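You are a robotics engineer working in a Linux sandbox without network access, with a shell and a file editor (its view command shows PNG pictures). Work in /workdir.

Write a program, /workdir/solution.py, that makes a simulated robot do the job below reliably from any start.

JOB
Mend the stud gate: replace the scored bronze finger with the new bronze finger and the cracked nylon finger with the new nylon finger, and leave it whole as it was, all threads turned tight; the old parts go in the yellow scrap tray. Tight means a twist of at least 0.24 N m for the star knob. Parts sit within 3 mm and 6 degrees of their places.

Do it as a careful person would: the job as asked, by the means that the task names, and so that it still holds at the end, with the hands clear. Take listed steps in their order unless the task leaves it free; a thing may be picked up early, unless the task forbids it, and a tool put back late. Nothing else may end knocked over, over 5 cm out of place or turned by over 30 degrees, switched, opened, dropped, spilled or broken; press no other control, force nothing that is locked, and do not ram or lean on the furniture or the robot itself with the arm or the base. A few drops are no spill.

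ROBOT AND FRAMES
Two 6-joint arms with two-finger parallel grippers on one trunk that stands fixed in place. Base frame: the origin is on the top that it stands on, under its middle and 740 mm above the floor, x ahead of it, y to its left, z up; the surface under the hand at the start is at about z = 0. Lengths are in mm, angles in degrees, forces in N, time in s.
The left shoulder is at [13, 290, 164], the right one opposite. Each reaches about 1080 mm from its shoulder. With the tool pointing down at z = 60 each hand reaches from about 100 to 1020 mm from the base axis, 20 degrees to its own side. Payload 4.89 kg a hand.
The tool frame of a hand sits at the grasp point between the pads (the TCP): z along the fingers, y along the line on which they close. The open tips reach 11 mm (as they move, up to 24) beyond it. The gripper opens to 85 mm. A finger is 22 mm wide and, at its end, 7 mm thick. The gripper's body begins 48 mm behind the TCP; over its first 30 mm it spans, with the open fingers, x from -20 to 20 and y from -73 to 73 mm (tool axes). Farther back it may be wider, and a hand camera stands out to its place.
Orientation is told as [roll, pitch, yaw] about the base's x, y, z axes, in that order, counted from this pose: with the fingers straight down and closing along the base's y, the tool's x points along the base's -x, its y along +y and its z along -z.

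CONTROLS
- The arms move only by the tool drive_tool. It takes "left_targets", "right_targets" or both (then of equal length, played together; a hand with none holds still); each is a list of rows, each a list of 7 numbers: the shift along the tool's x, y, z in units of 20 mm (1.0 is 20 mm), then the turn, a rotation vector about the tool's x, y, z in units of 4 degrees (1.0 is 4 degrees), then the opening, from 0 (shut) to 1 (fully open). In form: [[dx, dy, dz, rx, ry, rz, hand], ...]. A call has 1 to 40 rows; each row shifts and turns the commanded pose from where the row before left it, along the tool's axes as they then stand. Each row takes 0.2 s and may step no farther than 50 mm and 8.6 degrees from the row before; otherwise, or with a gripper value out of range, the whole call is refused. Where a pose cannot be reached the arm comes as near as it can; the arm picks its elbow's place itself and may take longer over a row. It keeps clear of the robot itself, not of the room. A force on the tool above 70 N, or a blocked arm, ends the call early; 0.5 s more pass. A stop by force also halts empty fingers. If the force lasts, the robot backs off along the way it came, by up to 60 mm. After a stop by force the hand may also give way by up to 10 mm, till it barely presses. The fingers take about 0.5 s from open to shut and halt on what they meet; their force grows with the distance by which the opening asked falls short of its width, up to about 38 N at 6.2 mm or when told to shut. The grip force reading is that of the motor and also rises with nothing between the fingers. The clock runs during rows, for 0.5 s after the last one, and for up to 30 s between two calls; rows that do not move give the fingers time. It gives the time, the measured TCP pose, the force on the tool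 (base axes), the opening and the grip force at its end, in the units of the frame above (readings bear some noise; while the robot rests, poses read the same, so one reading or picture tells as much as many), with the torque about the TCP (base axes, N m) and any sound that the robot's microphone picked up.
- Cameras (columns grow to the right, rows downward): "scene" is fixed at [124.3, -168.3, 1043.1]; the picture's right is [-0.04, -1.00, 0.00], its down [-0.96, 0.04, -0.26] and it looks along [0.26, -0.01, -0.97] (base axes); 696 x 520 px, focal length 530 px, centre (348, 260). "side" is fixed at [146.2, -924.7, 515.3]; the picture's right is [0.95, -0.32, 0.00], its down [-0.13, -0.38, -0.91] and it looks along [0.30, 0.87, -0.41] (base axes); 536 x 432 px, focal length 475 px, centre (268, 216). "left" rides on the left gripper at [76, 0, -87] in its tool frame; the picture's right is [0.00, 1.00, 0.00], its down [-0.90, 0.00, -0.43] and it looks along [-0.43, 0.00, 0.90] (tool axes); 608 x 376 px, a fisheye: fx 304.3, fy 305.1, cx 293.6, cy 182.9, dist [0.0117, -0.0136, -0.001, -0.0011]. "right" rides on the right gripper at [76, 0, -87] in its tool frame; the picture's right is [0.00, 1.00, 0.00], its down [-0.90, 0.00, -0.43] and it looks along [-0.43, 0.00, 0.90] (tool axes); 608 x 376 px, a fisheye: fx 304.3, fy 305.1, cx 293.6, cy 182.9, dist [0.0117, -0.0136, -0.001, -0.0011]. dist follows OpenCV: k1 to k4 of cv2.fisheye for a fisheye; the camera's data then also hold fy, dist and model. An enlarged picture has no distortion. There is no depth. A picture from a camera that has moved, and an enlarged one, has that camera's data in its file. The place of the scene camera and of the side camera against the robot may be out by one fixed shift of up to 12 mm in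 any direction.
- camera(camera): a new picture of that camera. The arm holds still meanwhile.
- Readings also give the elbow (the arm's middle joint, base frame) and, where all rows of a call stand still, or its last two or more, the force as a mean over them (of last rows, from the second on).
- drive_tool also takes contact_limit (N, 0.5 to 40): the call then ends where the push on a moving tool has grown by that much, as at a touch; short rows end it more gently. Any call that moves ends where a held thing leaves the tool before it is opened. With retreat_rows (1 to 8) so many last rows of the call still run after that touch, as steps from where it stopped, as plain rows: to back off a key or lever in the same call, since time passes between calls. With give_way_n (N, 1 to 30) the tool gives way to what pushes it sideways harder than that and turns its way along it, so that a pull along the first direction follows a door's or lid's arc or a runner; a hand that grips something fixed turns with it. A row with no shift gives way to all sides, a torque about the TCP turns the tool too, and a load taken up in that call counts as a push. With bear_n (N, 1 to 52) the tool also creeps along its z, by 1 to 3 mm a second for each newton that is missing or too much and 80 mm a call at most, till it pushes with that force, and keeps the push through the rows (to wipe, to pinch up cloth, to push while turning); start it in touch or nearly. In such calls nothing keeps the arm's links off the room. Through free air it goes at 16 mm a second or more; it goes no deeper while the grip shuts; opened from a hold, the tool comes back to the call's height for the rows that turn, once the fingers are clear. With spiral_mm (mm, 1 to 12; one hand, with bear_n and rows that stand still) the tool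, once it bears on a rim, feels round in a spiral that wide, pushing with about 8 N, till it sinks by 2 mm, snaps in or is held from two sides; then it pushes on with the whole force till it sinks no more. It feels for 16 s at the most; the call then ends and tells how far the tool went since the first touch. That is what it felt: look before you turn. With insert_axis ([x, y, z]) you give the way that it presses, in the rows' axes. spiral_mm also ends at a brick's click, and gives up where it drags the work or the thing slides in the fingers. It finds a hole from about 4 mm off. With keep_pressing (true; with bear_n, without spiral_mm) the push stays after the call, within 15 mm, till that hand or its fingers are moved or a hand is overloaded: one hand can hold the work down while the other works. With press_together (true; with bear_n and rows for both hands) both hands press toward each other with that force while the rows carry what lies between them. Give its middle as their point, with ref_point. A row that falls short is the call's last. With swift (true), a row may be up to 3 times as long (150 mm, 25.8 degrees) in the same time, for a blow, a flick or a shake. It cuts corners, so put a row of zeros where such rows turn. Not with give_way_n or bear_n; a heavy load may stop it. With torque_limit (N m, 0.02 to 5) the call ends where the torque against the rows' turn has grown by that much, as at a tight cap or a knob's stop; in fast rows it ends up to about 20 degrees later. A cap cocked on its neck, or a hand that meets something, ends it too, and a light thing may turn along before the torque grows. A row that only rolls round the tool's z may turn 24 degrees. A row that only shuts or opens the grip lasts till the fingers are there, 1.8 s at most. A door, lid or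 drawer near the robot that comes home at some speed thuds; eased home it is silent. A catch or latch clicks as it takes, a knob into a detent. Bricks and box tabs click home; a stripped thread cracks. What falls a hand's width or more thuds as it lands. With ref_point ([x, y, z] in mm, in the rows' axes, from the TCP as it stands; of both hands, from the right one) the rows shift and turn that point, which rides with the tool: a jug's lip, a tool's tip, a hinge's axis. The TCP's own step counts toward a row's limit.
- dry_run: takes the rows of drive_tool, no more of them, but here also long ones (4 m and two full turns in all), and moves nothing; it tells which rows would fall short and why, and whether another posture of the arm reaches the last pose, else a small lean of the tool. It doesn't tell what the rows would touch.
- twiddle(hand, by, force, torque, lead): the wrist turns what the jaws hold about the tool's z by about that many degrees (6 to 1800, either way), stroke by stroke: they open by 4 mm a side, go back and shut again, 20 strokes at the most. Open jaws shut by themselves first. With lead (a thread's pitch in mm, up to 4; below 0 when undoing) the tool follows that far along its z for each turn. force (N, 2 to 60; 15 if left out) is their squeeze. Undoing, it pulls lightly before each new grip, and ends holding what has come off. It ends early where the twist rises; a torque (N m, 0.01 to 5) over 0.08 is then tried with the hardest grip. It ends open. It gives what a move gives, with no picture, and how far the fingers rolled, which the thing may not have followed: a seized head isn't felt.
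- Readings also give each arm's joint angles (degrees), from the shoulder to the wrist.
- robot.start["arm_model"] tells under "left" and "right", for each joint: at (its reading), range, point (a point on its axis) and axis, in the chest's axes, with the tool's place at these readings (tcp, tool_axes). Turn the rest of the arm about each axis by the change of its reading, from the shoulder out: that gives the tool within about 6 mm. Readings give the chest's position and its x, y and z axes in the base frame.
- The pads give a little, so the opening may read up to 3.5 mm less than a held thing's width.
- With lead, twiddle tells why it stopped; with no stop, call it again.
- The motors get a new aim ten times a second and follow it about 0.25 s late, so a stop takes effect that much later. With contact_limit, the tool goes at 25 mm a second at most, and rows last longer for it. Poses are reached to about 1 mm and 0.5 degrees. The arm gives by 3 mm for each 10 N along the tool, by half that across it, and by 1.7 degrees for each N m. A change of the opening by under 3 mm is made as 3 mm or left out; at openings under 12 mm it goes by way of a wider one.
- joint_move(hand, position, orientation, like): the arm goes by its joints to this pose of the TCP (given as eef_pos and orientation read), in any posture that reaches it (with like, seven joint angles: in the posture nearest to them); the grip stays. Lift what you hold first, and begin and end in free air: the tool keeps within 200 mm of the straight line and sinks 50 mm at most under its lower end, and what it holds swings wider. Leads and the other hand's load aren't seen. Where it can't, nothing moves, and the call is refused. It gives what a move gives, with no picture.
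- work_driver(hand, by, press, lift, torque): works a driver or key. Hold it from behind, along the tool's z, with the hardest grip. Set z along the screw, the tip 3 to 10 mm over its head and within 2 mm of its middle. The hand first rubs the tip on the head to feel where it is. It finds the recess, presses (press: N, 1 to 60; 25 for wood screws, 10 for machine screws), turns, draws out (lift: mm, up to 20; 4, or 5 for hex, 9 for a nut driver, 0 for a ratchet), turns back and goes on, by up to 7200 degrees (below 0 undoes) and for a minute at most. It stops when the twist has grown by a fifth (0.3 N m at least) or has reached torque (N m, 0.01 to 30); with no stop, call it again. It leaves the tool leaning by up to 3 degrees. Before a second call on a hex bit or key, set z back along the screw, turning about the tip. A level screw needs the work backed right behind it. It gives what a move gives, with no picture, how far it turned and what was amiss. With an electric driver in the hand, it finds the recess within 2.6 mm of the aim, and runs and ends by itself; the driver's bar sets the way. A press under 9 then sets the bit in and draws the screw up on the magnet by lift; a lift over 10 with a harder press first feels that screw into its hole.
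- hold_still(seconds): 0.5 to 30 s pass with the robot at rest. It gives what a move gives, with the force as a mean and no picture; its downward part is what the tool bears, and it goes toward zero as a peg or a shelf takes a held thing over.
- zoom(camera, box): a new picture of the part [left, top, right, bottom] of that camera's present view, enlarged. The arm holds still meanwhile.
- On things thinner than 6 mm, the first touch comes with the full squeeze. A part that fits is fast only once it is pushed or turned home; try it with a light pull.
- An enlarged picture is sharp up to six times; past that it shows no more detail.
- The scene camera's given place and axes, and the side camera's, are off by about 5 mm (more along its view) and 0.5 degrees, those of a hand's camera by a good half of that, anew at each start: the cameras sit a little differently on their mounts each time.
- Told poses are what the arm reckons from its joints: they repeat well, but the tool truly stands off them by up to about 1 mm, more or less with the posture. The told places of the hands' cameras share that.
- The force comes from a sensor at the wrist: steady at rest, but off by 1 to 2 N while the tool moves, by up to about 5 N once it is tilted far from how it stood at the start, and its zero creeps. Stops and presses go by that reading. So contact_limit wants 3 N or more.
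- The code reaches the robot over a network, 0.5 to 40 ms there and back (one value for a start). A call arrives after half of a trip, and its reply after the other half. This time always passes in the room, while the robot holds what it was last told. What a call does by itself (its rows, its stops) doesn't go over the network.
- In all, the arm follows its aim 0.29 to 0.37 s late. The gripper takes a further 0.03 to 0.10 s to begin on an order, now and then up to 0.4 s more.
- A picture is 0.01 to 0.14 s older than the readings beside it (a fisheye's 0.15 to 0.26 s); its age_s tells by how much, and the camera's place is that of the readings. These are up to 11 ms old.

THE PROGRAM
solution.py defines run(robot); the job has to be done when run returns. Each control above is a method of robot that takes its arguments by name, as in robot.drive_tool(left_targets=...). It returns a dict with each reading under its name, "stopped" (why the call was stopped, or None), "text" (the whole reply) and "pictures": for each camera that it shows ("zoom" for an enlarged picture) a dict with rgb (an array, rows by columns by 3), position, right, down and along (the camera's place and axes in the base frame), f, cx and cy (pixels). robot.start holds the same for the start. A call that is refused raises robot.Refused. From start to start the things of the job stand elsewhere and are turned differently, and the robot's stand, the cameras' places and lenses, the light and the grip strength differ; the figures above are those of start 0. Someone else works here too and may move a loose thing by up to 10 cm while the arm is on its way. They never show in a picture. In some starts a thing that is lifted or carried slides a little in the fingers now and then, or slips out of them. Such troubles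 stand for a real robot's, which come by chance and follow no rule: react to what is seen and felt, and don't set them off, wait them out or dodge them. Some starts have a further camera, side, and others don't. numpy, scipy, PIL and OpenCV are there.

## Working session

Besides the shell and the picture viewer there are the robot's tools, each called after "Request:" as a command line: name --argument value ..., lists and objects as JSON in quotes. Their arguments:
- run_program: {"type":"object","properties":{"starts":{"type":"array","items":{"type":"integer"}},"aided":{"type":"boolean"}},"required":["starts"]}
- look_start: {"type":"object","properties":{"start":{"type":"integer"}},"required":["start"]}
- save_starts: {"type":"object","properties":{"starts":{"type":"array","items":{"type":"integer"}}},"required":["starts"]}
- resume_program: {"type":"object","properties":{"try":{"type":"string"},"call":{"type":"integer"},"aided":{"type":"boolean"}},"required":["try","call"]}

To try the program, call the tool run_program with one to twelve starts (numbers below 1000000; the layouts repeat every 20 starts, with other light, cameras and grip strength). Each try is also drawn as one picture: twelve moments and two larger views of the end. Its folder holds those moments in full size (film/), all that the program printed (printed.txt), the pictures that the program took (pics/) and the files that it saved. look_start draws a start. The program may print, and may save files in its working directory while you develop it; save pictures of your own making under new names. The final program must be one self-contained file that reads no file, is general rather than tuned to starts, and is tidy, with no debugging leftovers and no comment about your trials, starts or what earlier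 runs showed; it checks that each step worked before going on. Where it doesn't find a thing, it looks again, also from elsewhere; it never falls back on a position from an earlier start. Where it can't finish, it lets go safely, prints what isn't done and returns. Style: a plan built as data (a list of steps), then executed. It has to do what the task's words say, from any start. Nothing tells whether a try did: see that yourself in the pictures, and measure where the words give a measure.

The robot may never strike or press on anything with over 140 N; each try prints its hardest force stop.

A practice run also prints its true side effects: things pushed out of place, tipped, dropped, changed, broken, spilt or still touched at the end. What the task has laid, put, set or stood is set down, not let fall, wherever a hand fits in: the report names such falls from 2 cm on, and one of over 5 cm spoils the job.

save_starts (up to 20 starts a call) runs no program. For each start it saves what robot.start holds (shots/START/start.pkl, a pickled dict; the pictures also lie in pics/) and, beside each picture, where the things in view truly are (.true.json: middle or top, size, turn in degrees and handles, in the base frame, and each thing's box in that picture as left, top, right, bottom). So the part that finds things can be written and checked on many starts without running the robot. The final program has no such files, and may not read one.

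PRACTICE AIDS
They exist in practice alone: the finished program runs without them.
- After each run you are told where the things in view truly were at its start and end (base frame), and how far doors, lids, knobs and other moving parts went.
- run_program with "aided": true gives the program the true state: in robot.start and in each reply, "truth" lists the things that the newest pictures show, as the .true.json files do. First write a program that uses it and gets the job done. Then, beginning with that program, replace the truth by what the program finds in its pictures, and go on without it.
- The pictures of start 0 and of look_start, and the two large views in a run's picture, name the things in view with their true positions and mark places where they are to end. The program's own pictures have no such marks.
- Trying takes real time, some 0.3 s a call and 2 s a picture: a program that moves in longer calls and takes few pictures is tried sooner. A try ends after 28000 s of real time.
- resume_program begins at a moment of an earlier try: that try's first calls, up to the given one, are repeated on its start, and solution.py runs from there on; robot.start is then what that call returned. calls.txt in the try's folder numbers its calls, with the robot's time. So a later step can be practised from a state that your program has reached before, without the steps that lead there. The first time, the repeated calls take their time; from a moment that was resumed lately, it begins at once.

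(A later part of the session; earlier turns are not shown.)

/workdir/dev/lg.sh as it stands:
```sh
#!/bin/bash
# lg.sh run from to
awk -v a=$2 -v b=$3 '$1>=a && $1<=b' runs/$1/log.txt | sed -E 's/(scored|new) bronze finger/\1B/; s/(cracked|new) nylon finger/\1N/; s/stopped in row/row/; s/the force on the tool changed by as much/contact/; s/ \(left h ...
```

Request:
run_program --starts '[43,45,49,50,51,52,53,54]' --aided true

```text
start 43: the program ran to its end; ended at 816 s after 257 calls; force stops 0; side effects: none; picture: runs/030_start43/film.png
truly, at the start (base frame, mm): new bronze finger middle [400.0, 55.0, 10.0], turned 57.0 degrees; new nylon finger middle [238.0, 96.0, 10.0], turned -44.0 degrees; gate cover middle [330.0, -80.0, 48.0], turned -90.0 degrees; star knob middle [330.0, -80.0, 72.0], turned -90.0 degrees; scored bronze finger middle [320.0, -54.0, 40.0], turned -90.0 degrees; cracked nylon finger middle [320.0, -106.0, 40.0], turned -90.0 degrees; gate scrap top [345.0, -285.0, 4.0], turned -90.0 degrees; stud gate leaflet middle [628.0, -13.0, 133.0], turned -87.0 degrees; orange valve middle [385.0, -485.0, 24.0], turned -89.0 degrees; red valve middle [385.0, -543.0, 24.0], turned -87.0 degrees; yellow scrap tray middle [345.0, -285.0, 15.0], turned -90.0 degrees; yellow valve middle [385.0, -601.0, 24.0], turned -85.0 degrees; tape measure middle [470.0, 343.0, 33.0], turned -85.0 degrees; white valve middle [263.0, -485.0, 24.0], turned -95.0 degrees; green valve middle [263.0, -543.0, 24.0], turned -93.0 degrees
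truly, at the end (base frame, mm): new bronze finger middle [320.0, -54.0, 40.0], turned -90.0 degrees; new nylon finger middle [320.0, -106.0, 40.0], turned -90.0 degrees; gate cover middle [330.0, -80.0, 48.0], turned -90.0 degrees; star knob middle [330.0, -80.0, 72.0], turned -105.0 degrees; scored bronze finger middle [344.0, -255.0, 14.0], turned -90.0 degrees; cracked nylon finger middle [345.0, -315.0, 14.0], turned -90.0 degrees; gate scrap top [345.0, -285.0, 4.0], turned -90.0 degrees; tape measure middle [470.0, 343.0, 33.0], turned -85.0 degrees
480 Trying again: the new nylon finger slipped out of the hand.
546 Trying again: the gate cover is not where the hand went for it.

start 45: the program ran to its end; ended at 769 s after 227 calls; force stops 0; side effects: none; picture: runs/030_start45/film.png
truly, at the start (base frame, mm): new bronze finger middle [351.0, 26.0, 10.0], turned 90.0 degrees; new nylon finger middle [400.0, 177.0, 10.0], turned 123.0 degrees; gate cover middle [330.0, -80.0, 48.0], turned -90.0 degrees; star knob middle [330.0, -80.0, 72.0], turned -90.0 degrees; scored bronze finger middle [320.0, -54.0, 40.0], turned -90.0 degrees; cracked nylon finger middle [320.0, -106.0, 40.0], turned -90.0 degrees; gate scrap top [345.0, -285.0, 4.0], turned -90.0 degrees; stud gate leaflet middle [580.0, 31.0, 133.0], turned -87.0 degrees; tape measure middle [470.0, 343.0, 33.0], turned -85.0 degrees; yellow scrap tray middle [345.0, -285.0, 15.0], turned -90.0 degrees; orange valve middle [385.0, -485.0, 24.0], turned -89.0 degrees; red valve middle [385.0, -543.0, 24.0], turned -87.0 degrees; white valve middle [263.0, -485.0, 24.0], turned -95.0 degrees; yellow valve middle [385.0, -601.0, 24.0], turned -85.0 degrees; green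 valve middle [263.0, -543.0, 24.0], turned -93.0 degrees
truly, at the end (base frame, mm): new bronze finger middle [320.0, -54.0, 40.0], turned -90.0 degrees; new nylon finger middle [320.0, -106.0, 40.0], turned -90.0 degrees; gate cover middle [330.0, -80.0, 48.0], turned -90.0 degrees; star knob middle [330.0, -80.0, 72.0], turned -107.0 degrees; scored bronze finger middle [345.0, -256.0, 14.0], turned -90.0 degrees; cracked nylon finger middle [345.0, -315.0, 14.0], turned -90.0 degrees; gate scrap top [345.0, -285.0, 4.0], turned -90.0 degrees; tape measure middle [470.0, 343.0, 33.0], turned -85.0 degrees; stud gate leaflet middle [580.0, 31.0, 133.0], turned -87.0 degrees

start 49: the program ran to its end; ended at 763 s after 228 calls; force stops 0; side effects: none; picture: runs/030_start49/film.png
truly, at the start (base frame, mm): new bronze finger middle [267.0, 200.0, 10.0], turned 128.0 degrees; new nylon finger middle [349.0, 58.0, 10.0], turned -133.0 degrees; gate cover middle [330.0, -80.0, 48.0], turned -90.0 degrees; star knob middle [330.0, -80.0, 72.0], turned -90.0 degrees; scored bronze finger middle [320.0, -54.0, 40.0], turned -90.0 degrees; cracked nylon finger middle [320.0, -106.0, 40.0], turned -90.0 degrees; gate scrap top [345.0, -285.0, 4.0], turned -90.0 degrees; stud gate leaflet middle [599.0, -129.0, 133.0], turned -99.0 degrees; yellow scrap tray middle [345.0, -285.0, 15.0], turned -90.0 degrees; tape measure middle [470.0, 343.0, 33.0], turned -85.0 degrees; orange valve middle [385.0, -485.0, 24.0], turned -89.0 degrees; red valve middle [385.0, -543.0, 24.0], turned -87.0 degrees
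truly, at the end (base frame, mm): new bronze finger middle [320.0, -54.0, 40.0], turned -90.0 degrees; new nylon finger middle [321.0, -106.0, 40.0], turned -90.0 degrees; gate cover middle [330.0, -80.0, 48.0], turned -90.0 degrees; star knob middle [330.0, -80.0, 72.0], turned -106.0 degrees; scored bronze finger middle [345.0, -255.0, 14.0], turned -90.0 degrees; cracked nylon finger middle [345.0, -315.0, 14.0], turned -90.0 degrees; gate scrap top [345.0, -285.0, 4.0], turned -90.0 degrees; tape measure middle [470.0, 343.0, 33.0], turned -85.0 degrees

start 50: the program ran to its end; ended at 769 s after 227 calls; force stops 0; side effects: none; picture: runs/030_start50/film.png
truly, at the start (base frame, mm): new bronze finger middle [229.0, 49.0, 10.0], turned 87.0 degrees; new nylon finger middle [290.0, 115.0, 10.0], turned -88.0 degrees; gate cover middle [330.0, -80.0, 48.0], turned -90.0 degrees; star knob middle [330.0, -80.0, 72.0], turned -90.0 degrees; scored bronze finger middle [320.0, -54.0, 40.0], turned -90.0 degrees; cracked nylon finger middle [320.0, -106.0, 40.0], turned -90.0 degrees; gate scrap top [345.0, -285.0, 4.0], turned -90.0 degrees; stud gate leaflet middle [612.0, -102.0, 133.0], turned -78.0 degrees; orange valve middle [385.0, -485.0, 24.0], turned -89.0 degrees; red valve middle [385.0, -543.0, 24.0], turned -87.0 degrees; yellow valve middle [385.0, -601.0, 24.0], turned -85.0 degrees; yellow scrap tray middle [345.0, -285.0, 15.0], turned -90.0 degrees; white valve middle [263.0, -485.0, 24.0], turned -95.0 degrees; tape measure middle [470.0, 343.0, 33.0], turned -85.0 degrees; green valve middle [263.0, -543.0, 24.0], turned -93.0 degrees
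truly, at the end (base frame, mm): new bronze finger middle [320.0, -54.0, 40.0], turned -90.0 degrees; new nylon finger middle [320.0, -106.0, 40.0], turned -90.0 degrees; gate cover middle [330.0, -80.0, 48.0], turned -90.0 degrees; star knob middle [330.0, -80.0, 72.0], turned -108.0 degrees; scored bronze finger middle [344.0, -255.0, 14.0], turned -90.0 degrees; cracked nylon finger middle [345.0, -315.0, 14.0], turned -90.0 degrees; gate scrap top [345.0, -285.0, 4.0], turned -90.0 degrees; tape measure middle [470.0, 343.0, 33.0], turned -85.0 degrees

start 51: the program ran to its end; ended at 756 s after 227 calls; force stops 0; side effects: none; picture: runs/030_start51/film.png
truly, at the start (base frame, mm): new bronze finger middle [429.0, -14.0, 10.0], turned -146.0 degrees; new nylon finger middle [235.0, -11.0, 10.0], turned -69.0 degrees; gate cover middle [330.0, -130.0, 48.0], turned -90.0 degrees; star knob middle [330.0, -130.0, 72.0], turned -90.0 degrees; scored bronze finger middle [321.0, -104.0, 40.0], turned -90.0 degrees; cracked nylon finger middle [321.0, -156.0, 40.0], turned -90.0 degrees; gate scrap top [345.0, -335.0, 4.0], turned -90.0 degrees; stud gate leaflet middle [612.0, -19.0, 133.0], turned -97.0 degrees; tape measure middle [470.0, 293.0, 33.0], turned -85.0 degrees; orange valve middle [385.0, -535.0, 24.0], turned -89.0 degrees; red valve middle [385.0, -593.0, 24.0], turned -87.0 degrees; yellow valve middle [385.0, -651.0, 24.0], turned -85.0 degrees; valve island leaflet middle [584.0, -880.0, 133.0], turned -90.0 degrees
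truly, at the end (base frame, mm): new bronze finger middle [321.0, -104.0, 40.0], turned -90.0 degrees; new nylon finger middle [320.0, -156.0, 40.0], turned -90.0 degrees; gate cover middle [330.0, -130.0, 48.0], turned -90.0 degrees; star knob middle [330.0, -130.0, 72.0], turned -108.0 degrees; scored bronze finger middle [344.0, -305.0, 14.0], turned -90.0 degrees; cracked nylon finger middle [345.0, -365.0, 14.0], turned -90.0 degrees; gate scrap top [345.0, -335.0, 4.0], turned -90.0 degrees; tape measure middle [470.0, 293.0, 33.0], turned -85.0 degrees; stud gate leaflet middle [612.0, -19.0, 133.0], turned -97.0 degrees

start 52: the program ran to its end; ended at 841 s after 263 calls; force stops 0; side effects: none; picture: runs/030_start52/film.png
truly, at the start (base frame, mm): new bronze finger middle [362.0, 2.0, 10.0], turned -161.0 degrees; new nylon finger middle [154.0, -111.0, 10.0], turned -24.0 degrees; gate cover middle [280.0, -130.0, 48.0], turned -90.0 degrees; star knob middle [280.0, -130.0, 72.0], turned -90.0 degrees; scored bronze finger middle [271.0, -104.0, 40.0], turned -90.0 degrees; cracked nylon finger middle [271.0, -156.0, 40.0], turned -90.0 degrees; gate scrap top [295.0, -335.0, 4.0], turned -90.0 degrees; stud gate leaflet middle [546.0, -201.0, 133.0], turned -87.0 degrees; red valve middle [335.0, -593.0, 24.0], turned -87.0 degrees; orange valve middle [335.0, -535.0, 24.0], turned -89.0 degrees; yellow valve middle [335.0, -651.0, 24.0], turned -85.0 degrees; valve island leaflet middle [534.0, -880.0, 133.0], turned -90.0 degrees; green valve middle [213.0, -593.0, 24.0], turned -93.0 degrees; white valve middle [213.0, -535.0, 24.0], turned -95.0 degrees; blue valve middle [213.0, -651.0, 24.0], turned -91.0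 degrees; tape measure middle [420.0, 293.0, 33.0], turned -85.0 degrees
truly, at the end (base frame, mm): new bronze finger middle [270.0, -104.0, 40.0], turned -90.0 degrees; new nylon finger middle [270.0, -156.0, 40.0], turned -90.0 degrees; gate cover middle [280.0, -130.0, 48.0], turned -90.0 degrees; star knob middle [280.0, -130.0, 72.0], turned -116.0 degrees; scored bronze finger middle [294.0, -305.0, 14.0], turned -90.0 degrees; cracked nylon finger middle [296.0, -365.0, 14.0], turned -90.0 degrees; gate scrap top [295.0, -335.0, 4.0], turned -90.0 degrees; tape measure middle [420.0, 293.0, 33.0], turned -85.0 degrees

start 53: the program ran to its end; ended at 158 s after 78 calls; force stops 2, the hardest at 282 N; side effects: tape measure was pushed out of place; stud gate leaflet is still touched; pressed on wally- with the arm or base; picture: runs/030_start53/film.png
truly, at the start (base frame, mm): new bronze finger middle [367.0, 255.0, 10.0], turned -140.0 degrees; new nylon finger middle [176.0, 14.0, 10.0], turned -113.0 degrees; gate cover middle [330.0, -80.0, 48.0], turned -90.0 degrees; star knob middle [330.0, -80.0, 72.0], turned -90.0 degrees; scored bronze finger middle [320.0, -54.0, 40.0], turned -90.0 degrees; cracked nylon finger middle [320.0, -106.0, 40.0], turned -90.0 degrees; gate scrap top [345.0, -285.0, 4.0], turned -90.0 degrees; stud gate leaflet middle [612.0, 57.0, 133.0], turned -109.0 degrees; yellow scrap tray middle [345.0, -285.0, 15.0], turned -90.0 degrees; orange valve middle [385.0, -485.0, 24.0], turned -89.0 degrees; red valve middle [385.0, -543.0, 24.0], turned -87.0 degrees; tape measure middle [470.0, 343.0, 33.0], turned -85.0 degrees; white valve middle [263.0, -485.0, 24.0], turned -95.0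 degrees; yellow valve middle [385.0, -601.0, 24.0], turned -85.0 degrees
truly, at the end (base frame, mm): new bronze finger middle [353.0, 256.0, 10.0], turned -159.0 degrees; new nylon finger middle [176.0, 14.0, 10.0], turned -113.0 degrees; gate cover middle [330.0, -80.0, 48.0], turned -90.0 degrees; star knob middle [330.0, -80.0, 72.0], turned -90.0 degrees; scored bronze finger middle [320.0, -54.0, 40.0], turned -90.0 degrees; cracked nylon finger middle [320.0, -106.0, 40.0], turned -90.0 degrees; gate scrap top [345.0, -285.0, 4.0], turned -90.0 degrees; stud gate leaflet middle [484.0, 176.0, 134.0], turned -80.0 degrees
157 Stopped: the new nylon finger is nowhere to be seen. Not done: find the gate, the tray and the new fingers; unscrew the star knob and set it aside; lift off the cover and set it aside; put the scored bronze finger in the scrap tray; fit the new bronze finger; put the cracked nylon finger in the scrap tray; fit the new nylon finger; see that the new bronze finger is still in its slot; put the cover back; screw the star knob on tight; see that the tray is in its place; see that the scored bronze finger is still in the tray; see that the cracked nylon finger is still in the tray; take the hand clear

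start 54: the program ran to its end; ended at 749 s after 228 calls; force stops 0; side effects: none; picture: runs/030_start54/film.png
truly, at the start (base frame, mm): new bronze finger middle [317.0, 136.0, 10.0], turned 40.0 degrees; new nylon finger middle [368.0, 51.0, 10.0], turned -84.0 degrees; gate cover middle [330.0, -80.0, 48.0], turned -90.0 degrees; star knob middle [330.0, -80.0, 72.0], turned -90.0 degrees; scored bronze finger middle [320.0, -54.0, 40.0], turned -90.0 degrees; cracked nylon finger middle [320.0, -106.0, 40.0], turned -90.0 degrees; gate scrap top [345.0, -285.0, 4.0], turned -90.0 degrees; stud gate leaflet middle [631.0, -150.0, 133.0], turned -100.0 degrees; tape measure middle [470.0, 343.0, 33.0], turned -85.0 degrees; orange valve middle [385.0, -485.0, 24.0], turned -89.0 degrees; red valve middle [385.0, -543.0, 24.0], turned -87.0 degrees
truly, at the end (base frame, mm): new bronze finger middle [320.0, -54.0, 40.0], turned -90.0 degrees; new nylon finger middle [321.0, -106.0, 40.0], turned -90.0 degrees; gate cover middle [330.0, -80.0, 48.0], turned -90.0 degrees; star knob middle [330.0, -80.0, 72.0], turned -106.0 degrees; scored bronze finger middle [345.0, -256.0, 14.0], turned -90.0 degrees; cracked nylon finger middle [345.0, -315.0, 14.0], turned -90.0 degrees; gate scrap top [345.0, -285.0, 4.0], turned -90.0 degrees; tape measure middle [470.0, 343.0, 33.0], turned -85.0 degrees
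```

```bash
cd /workdir && dev/lg.sh 030_start53 0 170 | head -150; ls runs/030_start53 | head -50
```

```text
 20.5 #11 search stud gate at [344.4 -88.2 0] q=0.92 [329.1 -79.8 0] yaw -0.3 up [0 0 57.3]
 27.8 #15 refine stud gate x2 q=0.91 col=0.77 [328.9 -79.6 0] yaw -0.3 up [0 0 57.3]
 65 #31 search scrap tray at [368.4 -294.7 0] q=1.00 [344 -284.7 0] yaw 0 up [0 0 57.3]
 72.2 #35 refine scrap tray x2 q=1.00 col=0.97 [344.1 -284.9 0] yaw 0 up [0 0 57.3]
 86.9 #41 search newB at [379.1 248.7 0] q=0.89 [367 255.3 10] yaw -50.3 up [0 0 57.3] TRUE d[0 0.3 0] yaw -50 tilt 0
 96.7 #45 refine newB x2 q=0.98 col=0.96 [366.8 255.3 10] yaw -50.2 up [0 0 57.3] TRUE d[-0.2 0.3 0] yaw -50 tilt 0
 109 #51 search newN at [649.6 279.6 0] q=0.52 [533.5 92.5 52.5] yaw -12.6 up [-57.3 0 0] TRUE d[357.5 78.5 42.5] yaw -23 tilt 0
 125.4 #57 refine newN x2 q=0.46 col=0.90 [530.7 94.3 52.1] yaw -174.7 up [57 -1.5 5.5] TRUE d[354.7 80.3 42.1] yaw -23 tilt 0
 131.8 #59 {} -> row 16: the force on the tool passed its limit [657.8, -137.4, 269.4] op 85.2 F [2.2, -1, 1.9] T [0.19, 0.22, -0.06]
 140.2 #62 {} -> row 11: the force on the tool passed its limit [619.4, -133, 211.3] op 86 F [31.9, -48.4, 247.2] T [11.39, 12.47, 0.17]
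 142.9 #63 {'contact_limit': 20} -> row 1: contact [598.2, -20, 193.4] op 86.4 F [123.8, -84, 332.1] T [10.24, 17.6, 1.57]
 145.1 #64 REACH ['left hand out of reach, approached as far as the arm can: row 1 (row 1: joint 3 at its end (1 is at the shoulder); short by 32 mm and 0 degrees)'] [557
 145.1 #64 ASTRAY [-41 44.4 -133.3] [146.4 17.7] F [0.4 -1.5 -0.6]
 146 #65 REACH ['left hand out of reach, approached as far as the arm can: row 1 (row 1: joint 3 at its end (1 is at the shoulder); short by 27 mm and 0 degrees)'] [556, 
 146 #65 ASTRAY [-1.2 1 -122.1] [122.1 0] F [0.4 -1.3 -1.4]
 147 #66 REACH ['left hand out of reach, approached as far as the arm can: row 1 (row 1: joint 3 at its end (1 is at the shoulder); short by 27 mm and 0 degrees)'] [554.9
 147 #66 ASTRAY [-1.1 0.4 -122.5] [122.5 0.2] F [0.8 -1.3 -1.1]
 147.9 #67 REACH ['left hand out of reach, approached as far as the arm can: row 1 (row 1: joint 3 at its end (1 is at the shoulder); short by 33 mm and 0 degrees)'] [554
 147.9 #67 ASTRAY [-0.1 1.2 -107] [107 0.2] F [0.5 -1.2 -0.8]
 148.9 #68 REACH ['left hand out of reach, approached as far as the arm can: row 1 (row 1: joint 3 at its end (1 is at the shoulder); short by 33 mm and 0 degrees)'] [553
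 148.9 #68 ASTRAY [-1.4 0 -108] [108 0.2] F [0.2 -1 -1.1]
 149.8 #69 REACH ['left hand out of reach, approached as far as the arm can: row 1 (row 1: joint 3 at its end (1 is at the shoulder); short by 33 mm and 0 degrees)'] [552
 149.8 #69 ASTRAY [-0.9 1.4 -108] [108 0.1] F [0.4 -1.2 -1.4]
 150.8 #70 REACH ['left hand out of reach, approached as far as the arm can: row 1 (row 1: joint 3 at its end (1 is at the shoulder); short by 28 mm and 0 degrees)'] [551
 150.8 #70 ASTRAY [-1.2 1 -93.8] [93.8 0.1] F [0 -0.5 -1.2]
 151.8 #71 REACH ['left hand out of reach, approached as far as the arm can: row 1 (row 1: joint 3 at its end (1 is at the shoulder); short by 28 mm and 0 degrees)'] [550
 151.8 #71 ASTRAY [-0.7 0.6 -93.8] [93.8 0.5] F [0 -0.4 -0.4]
 152.7 #72 REACH ['left hand out of reach, approached as far as the arm can: row 1 (row 1: joint 3 at its end (1 is at the shoulder); short by 29 mm and 0 degrees)'] [550
 152.7 #72 ASTRAY [-0.6 0.8 -95] [95 0.1] F [0.1 -0.7 -0.8]
 153.7 #73 REACH ['left hand out of reach, approached as far as the arm can: row 1 (row 1: joint 3 at its end (1 is at the shoulder); short by 25 mm and 0 degrees)'] [548
 153.7 #73 ASTRAY [-1.4 0.8 -83.2] [83.2 0.3] F [0.1 -1.4 -0.5]
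 154.6 #74 REACH ['left hand out of reach, approached as far as the arm can: row 1 (row 1: joint 3 at its end (1 is at the shoulder); short by 25 mm and 0 degrees)'] [547
 154.6 #74 ASTRAY [-0.7 0.1 -82.6] [82.6 0.2] F [0.5 -1.7 -0.6]
 155.6 #75 REACH ['left hand out of reach, approached as far as the arm can: row 1 (row 1: joint 3 at its end (1 is at the shoulder); short by 34 mm and 0 degrees)'] [546
 155.6 #75 ASTRAY [-1.5 1.1 -72] [72 0] F [0.8 -1 -0.4]
 156.5 #76 REACH ['left hand out of reach, approached as far as the arm can: row 1 (row 1: joint 3 at its end (1 is at the shoulder); short by 34 mm and 0 degrees)'] [545
 156.5 #76 ASTRAY [-0.6 1.3 -71.6] [71.6 0.1] F [-0.3 -1.1 -0.3]
 157.4 #77 REACH ['left hand out of reach, approached as far as the arm can: row 1 (row 1: joint 3 at its end (1 is at the shoulder); short by 34 mm and 0 degrees)'] [545
 157.4 #77 ASTRAY [-0.8 0.4 -72.2] [72.2 0.5] F [0.2 -0.9 -0.4]
 157.4 #77 >>> Stopped: the newN is nowhere to be seen. Not done: find the gate, the tray and the new fingers; unscrew the star knob and set it aside; lift off the cover 
 158.3 #78 REACH ['left hand out of reach, approached as far as the arm can: row 1 (row 1: joint 3 at its end (1 is at the shoulder); short by 29 mm and 0 degrees)'] [543
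 158.3 #78 ASTRAY [-1.1 1 -61.6] [61.6 0.1] F [1 -1.1 -0.1]
 158.3 #78 cpu 27.785426518
calls.txt
film
film.png
log.txt
look015.pkl
look035.pkl
look045.pkl
look057.pkl
ov011_search.jpg
ov015_refine.jpg
ov031_search.jpg
ov035_refine.jpg
ov041_search.jpg
ov045_refine.jpg
ov051_search.jpg
ov057_refine.jpg
pics
printed.txt
solution.py
```

```bash
cd /workdir && cat runs/030_start53/calls.txt | cut -c1-260 | head -100
```

```text
1 2.9 s drive_tool
2 3.0 s camera
3 6.4 s drive_tool
4 6.4 s camera
5 12.5 s drive_tool
6 12.5 s zoom
7 13.6 s drive_tool
8 17.7 s drive_tool
9 17.8 s zoom
10 20.5 s drive_tool
11 20.6 s zoom
12 25.0 s drive_tool
13 25.0 s zoom
14 27.8 s drive_tool
15 27.8 s zoom
16 33.3 s drive_tool
17 33.3 s zoom
18 36.9 s drive_tool
19 36.9 s zoom
20 40.5 s drive_tool
21 40.5 s zoom
22 43.9 s drive_tool
23 44.0 s zoom
24 49.7 s drive_tool
25 49.8 s zoom
26 57.8 s drive_tool
27 57.8 s zoom
28 61.4 s drive_tool
29 61.4 s zoom
30 65.0 s drive_tool
31 65.0 s zoom
32 68.6 s drive_tool
33 68.6 s zoom
34 72.2 s drive_tool
35 72.2 s zoom
36 79.7 s drive_tool
37 79.7 s zoom
38 83.3 s drive_tool
39 83.3 s zoom
40 86.9 s drive_tool
41 87.0 s zoom
42 93.0 s drive_tool
43 93.1 s zoom
44 96.7 s drive_tool
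45 96.7 s zoom
46 102.6 s drive_tool
47 102.6 s zoom
48 104.6 s drive_tool
49 104.6 s zoom
50 109.0 s drive_tool
51 109.1 s zoom
52 117.0 s drive_tool
53 120.7 s drive_tool
54 120.8 s zoom
55 121.9 s drive_tool
56 125.4 s drive_tool
57 125.4 s zoom
58 128.1 s drive_tool
59 131.8 s drive_tool
60 134.9 s drive_tool
61 135.0 s zoom
62 140.2 s drive_tool
63 142.9 s drive_tool
64 145.1 s drive_tool
65 146.0 s drive_tool
66 147.0 s drive_tool
67 147.9 s drive_tool
68 148.9 s drive_tool
69 149.8 s drive_tool
70 150.8 s drive_tool
71 151.8 s drive_tool
72 152.7 s drive_tool
73 153.7 s drive_tool
74 154.6 s drive_tool
75 155.6 s drive_tool
76 156.5 s drive_tool
77 157.4 s drive_tool
78 158.3 s drive_tool
```

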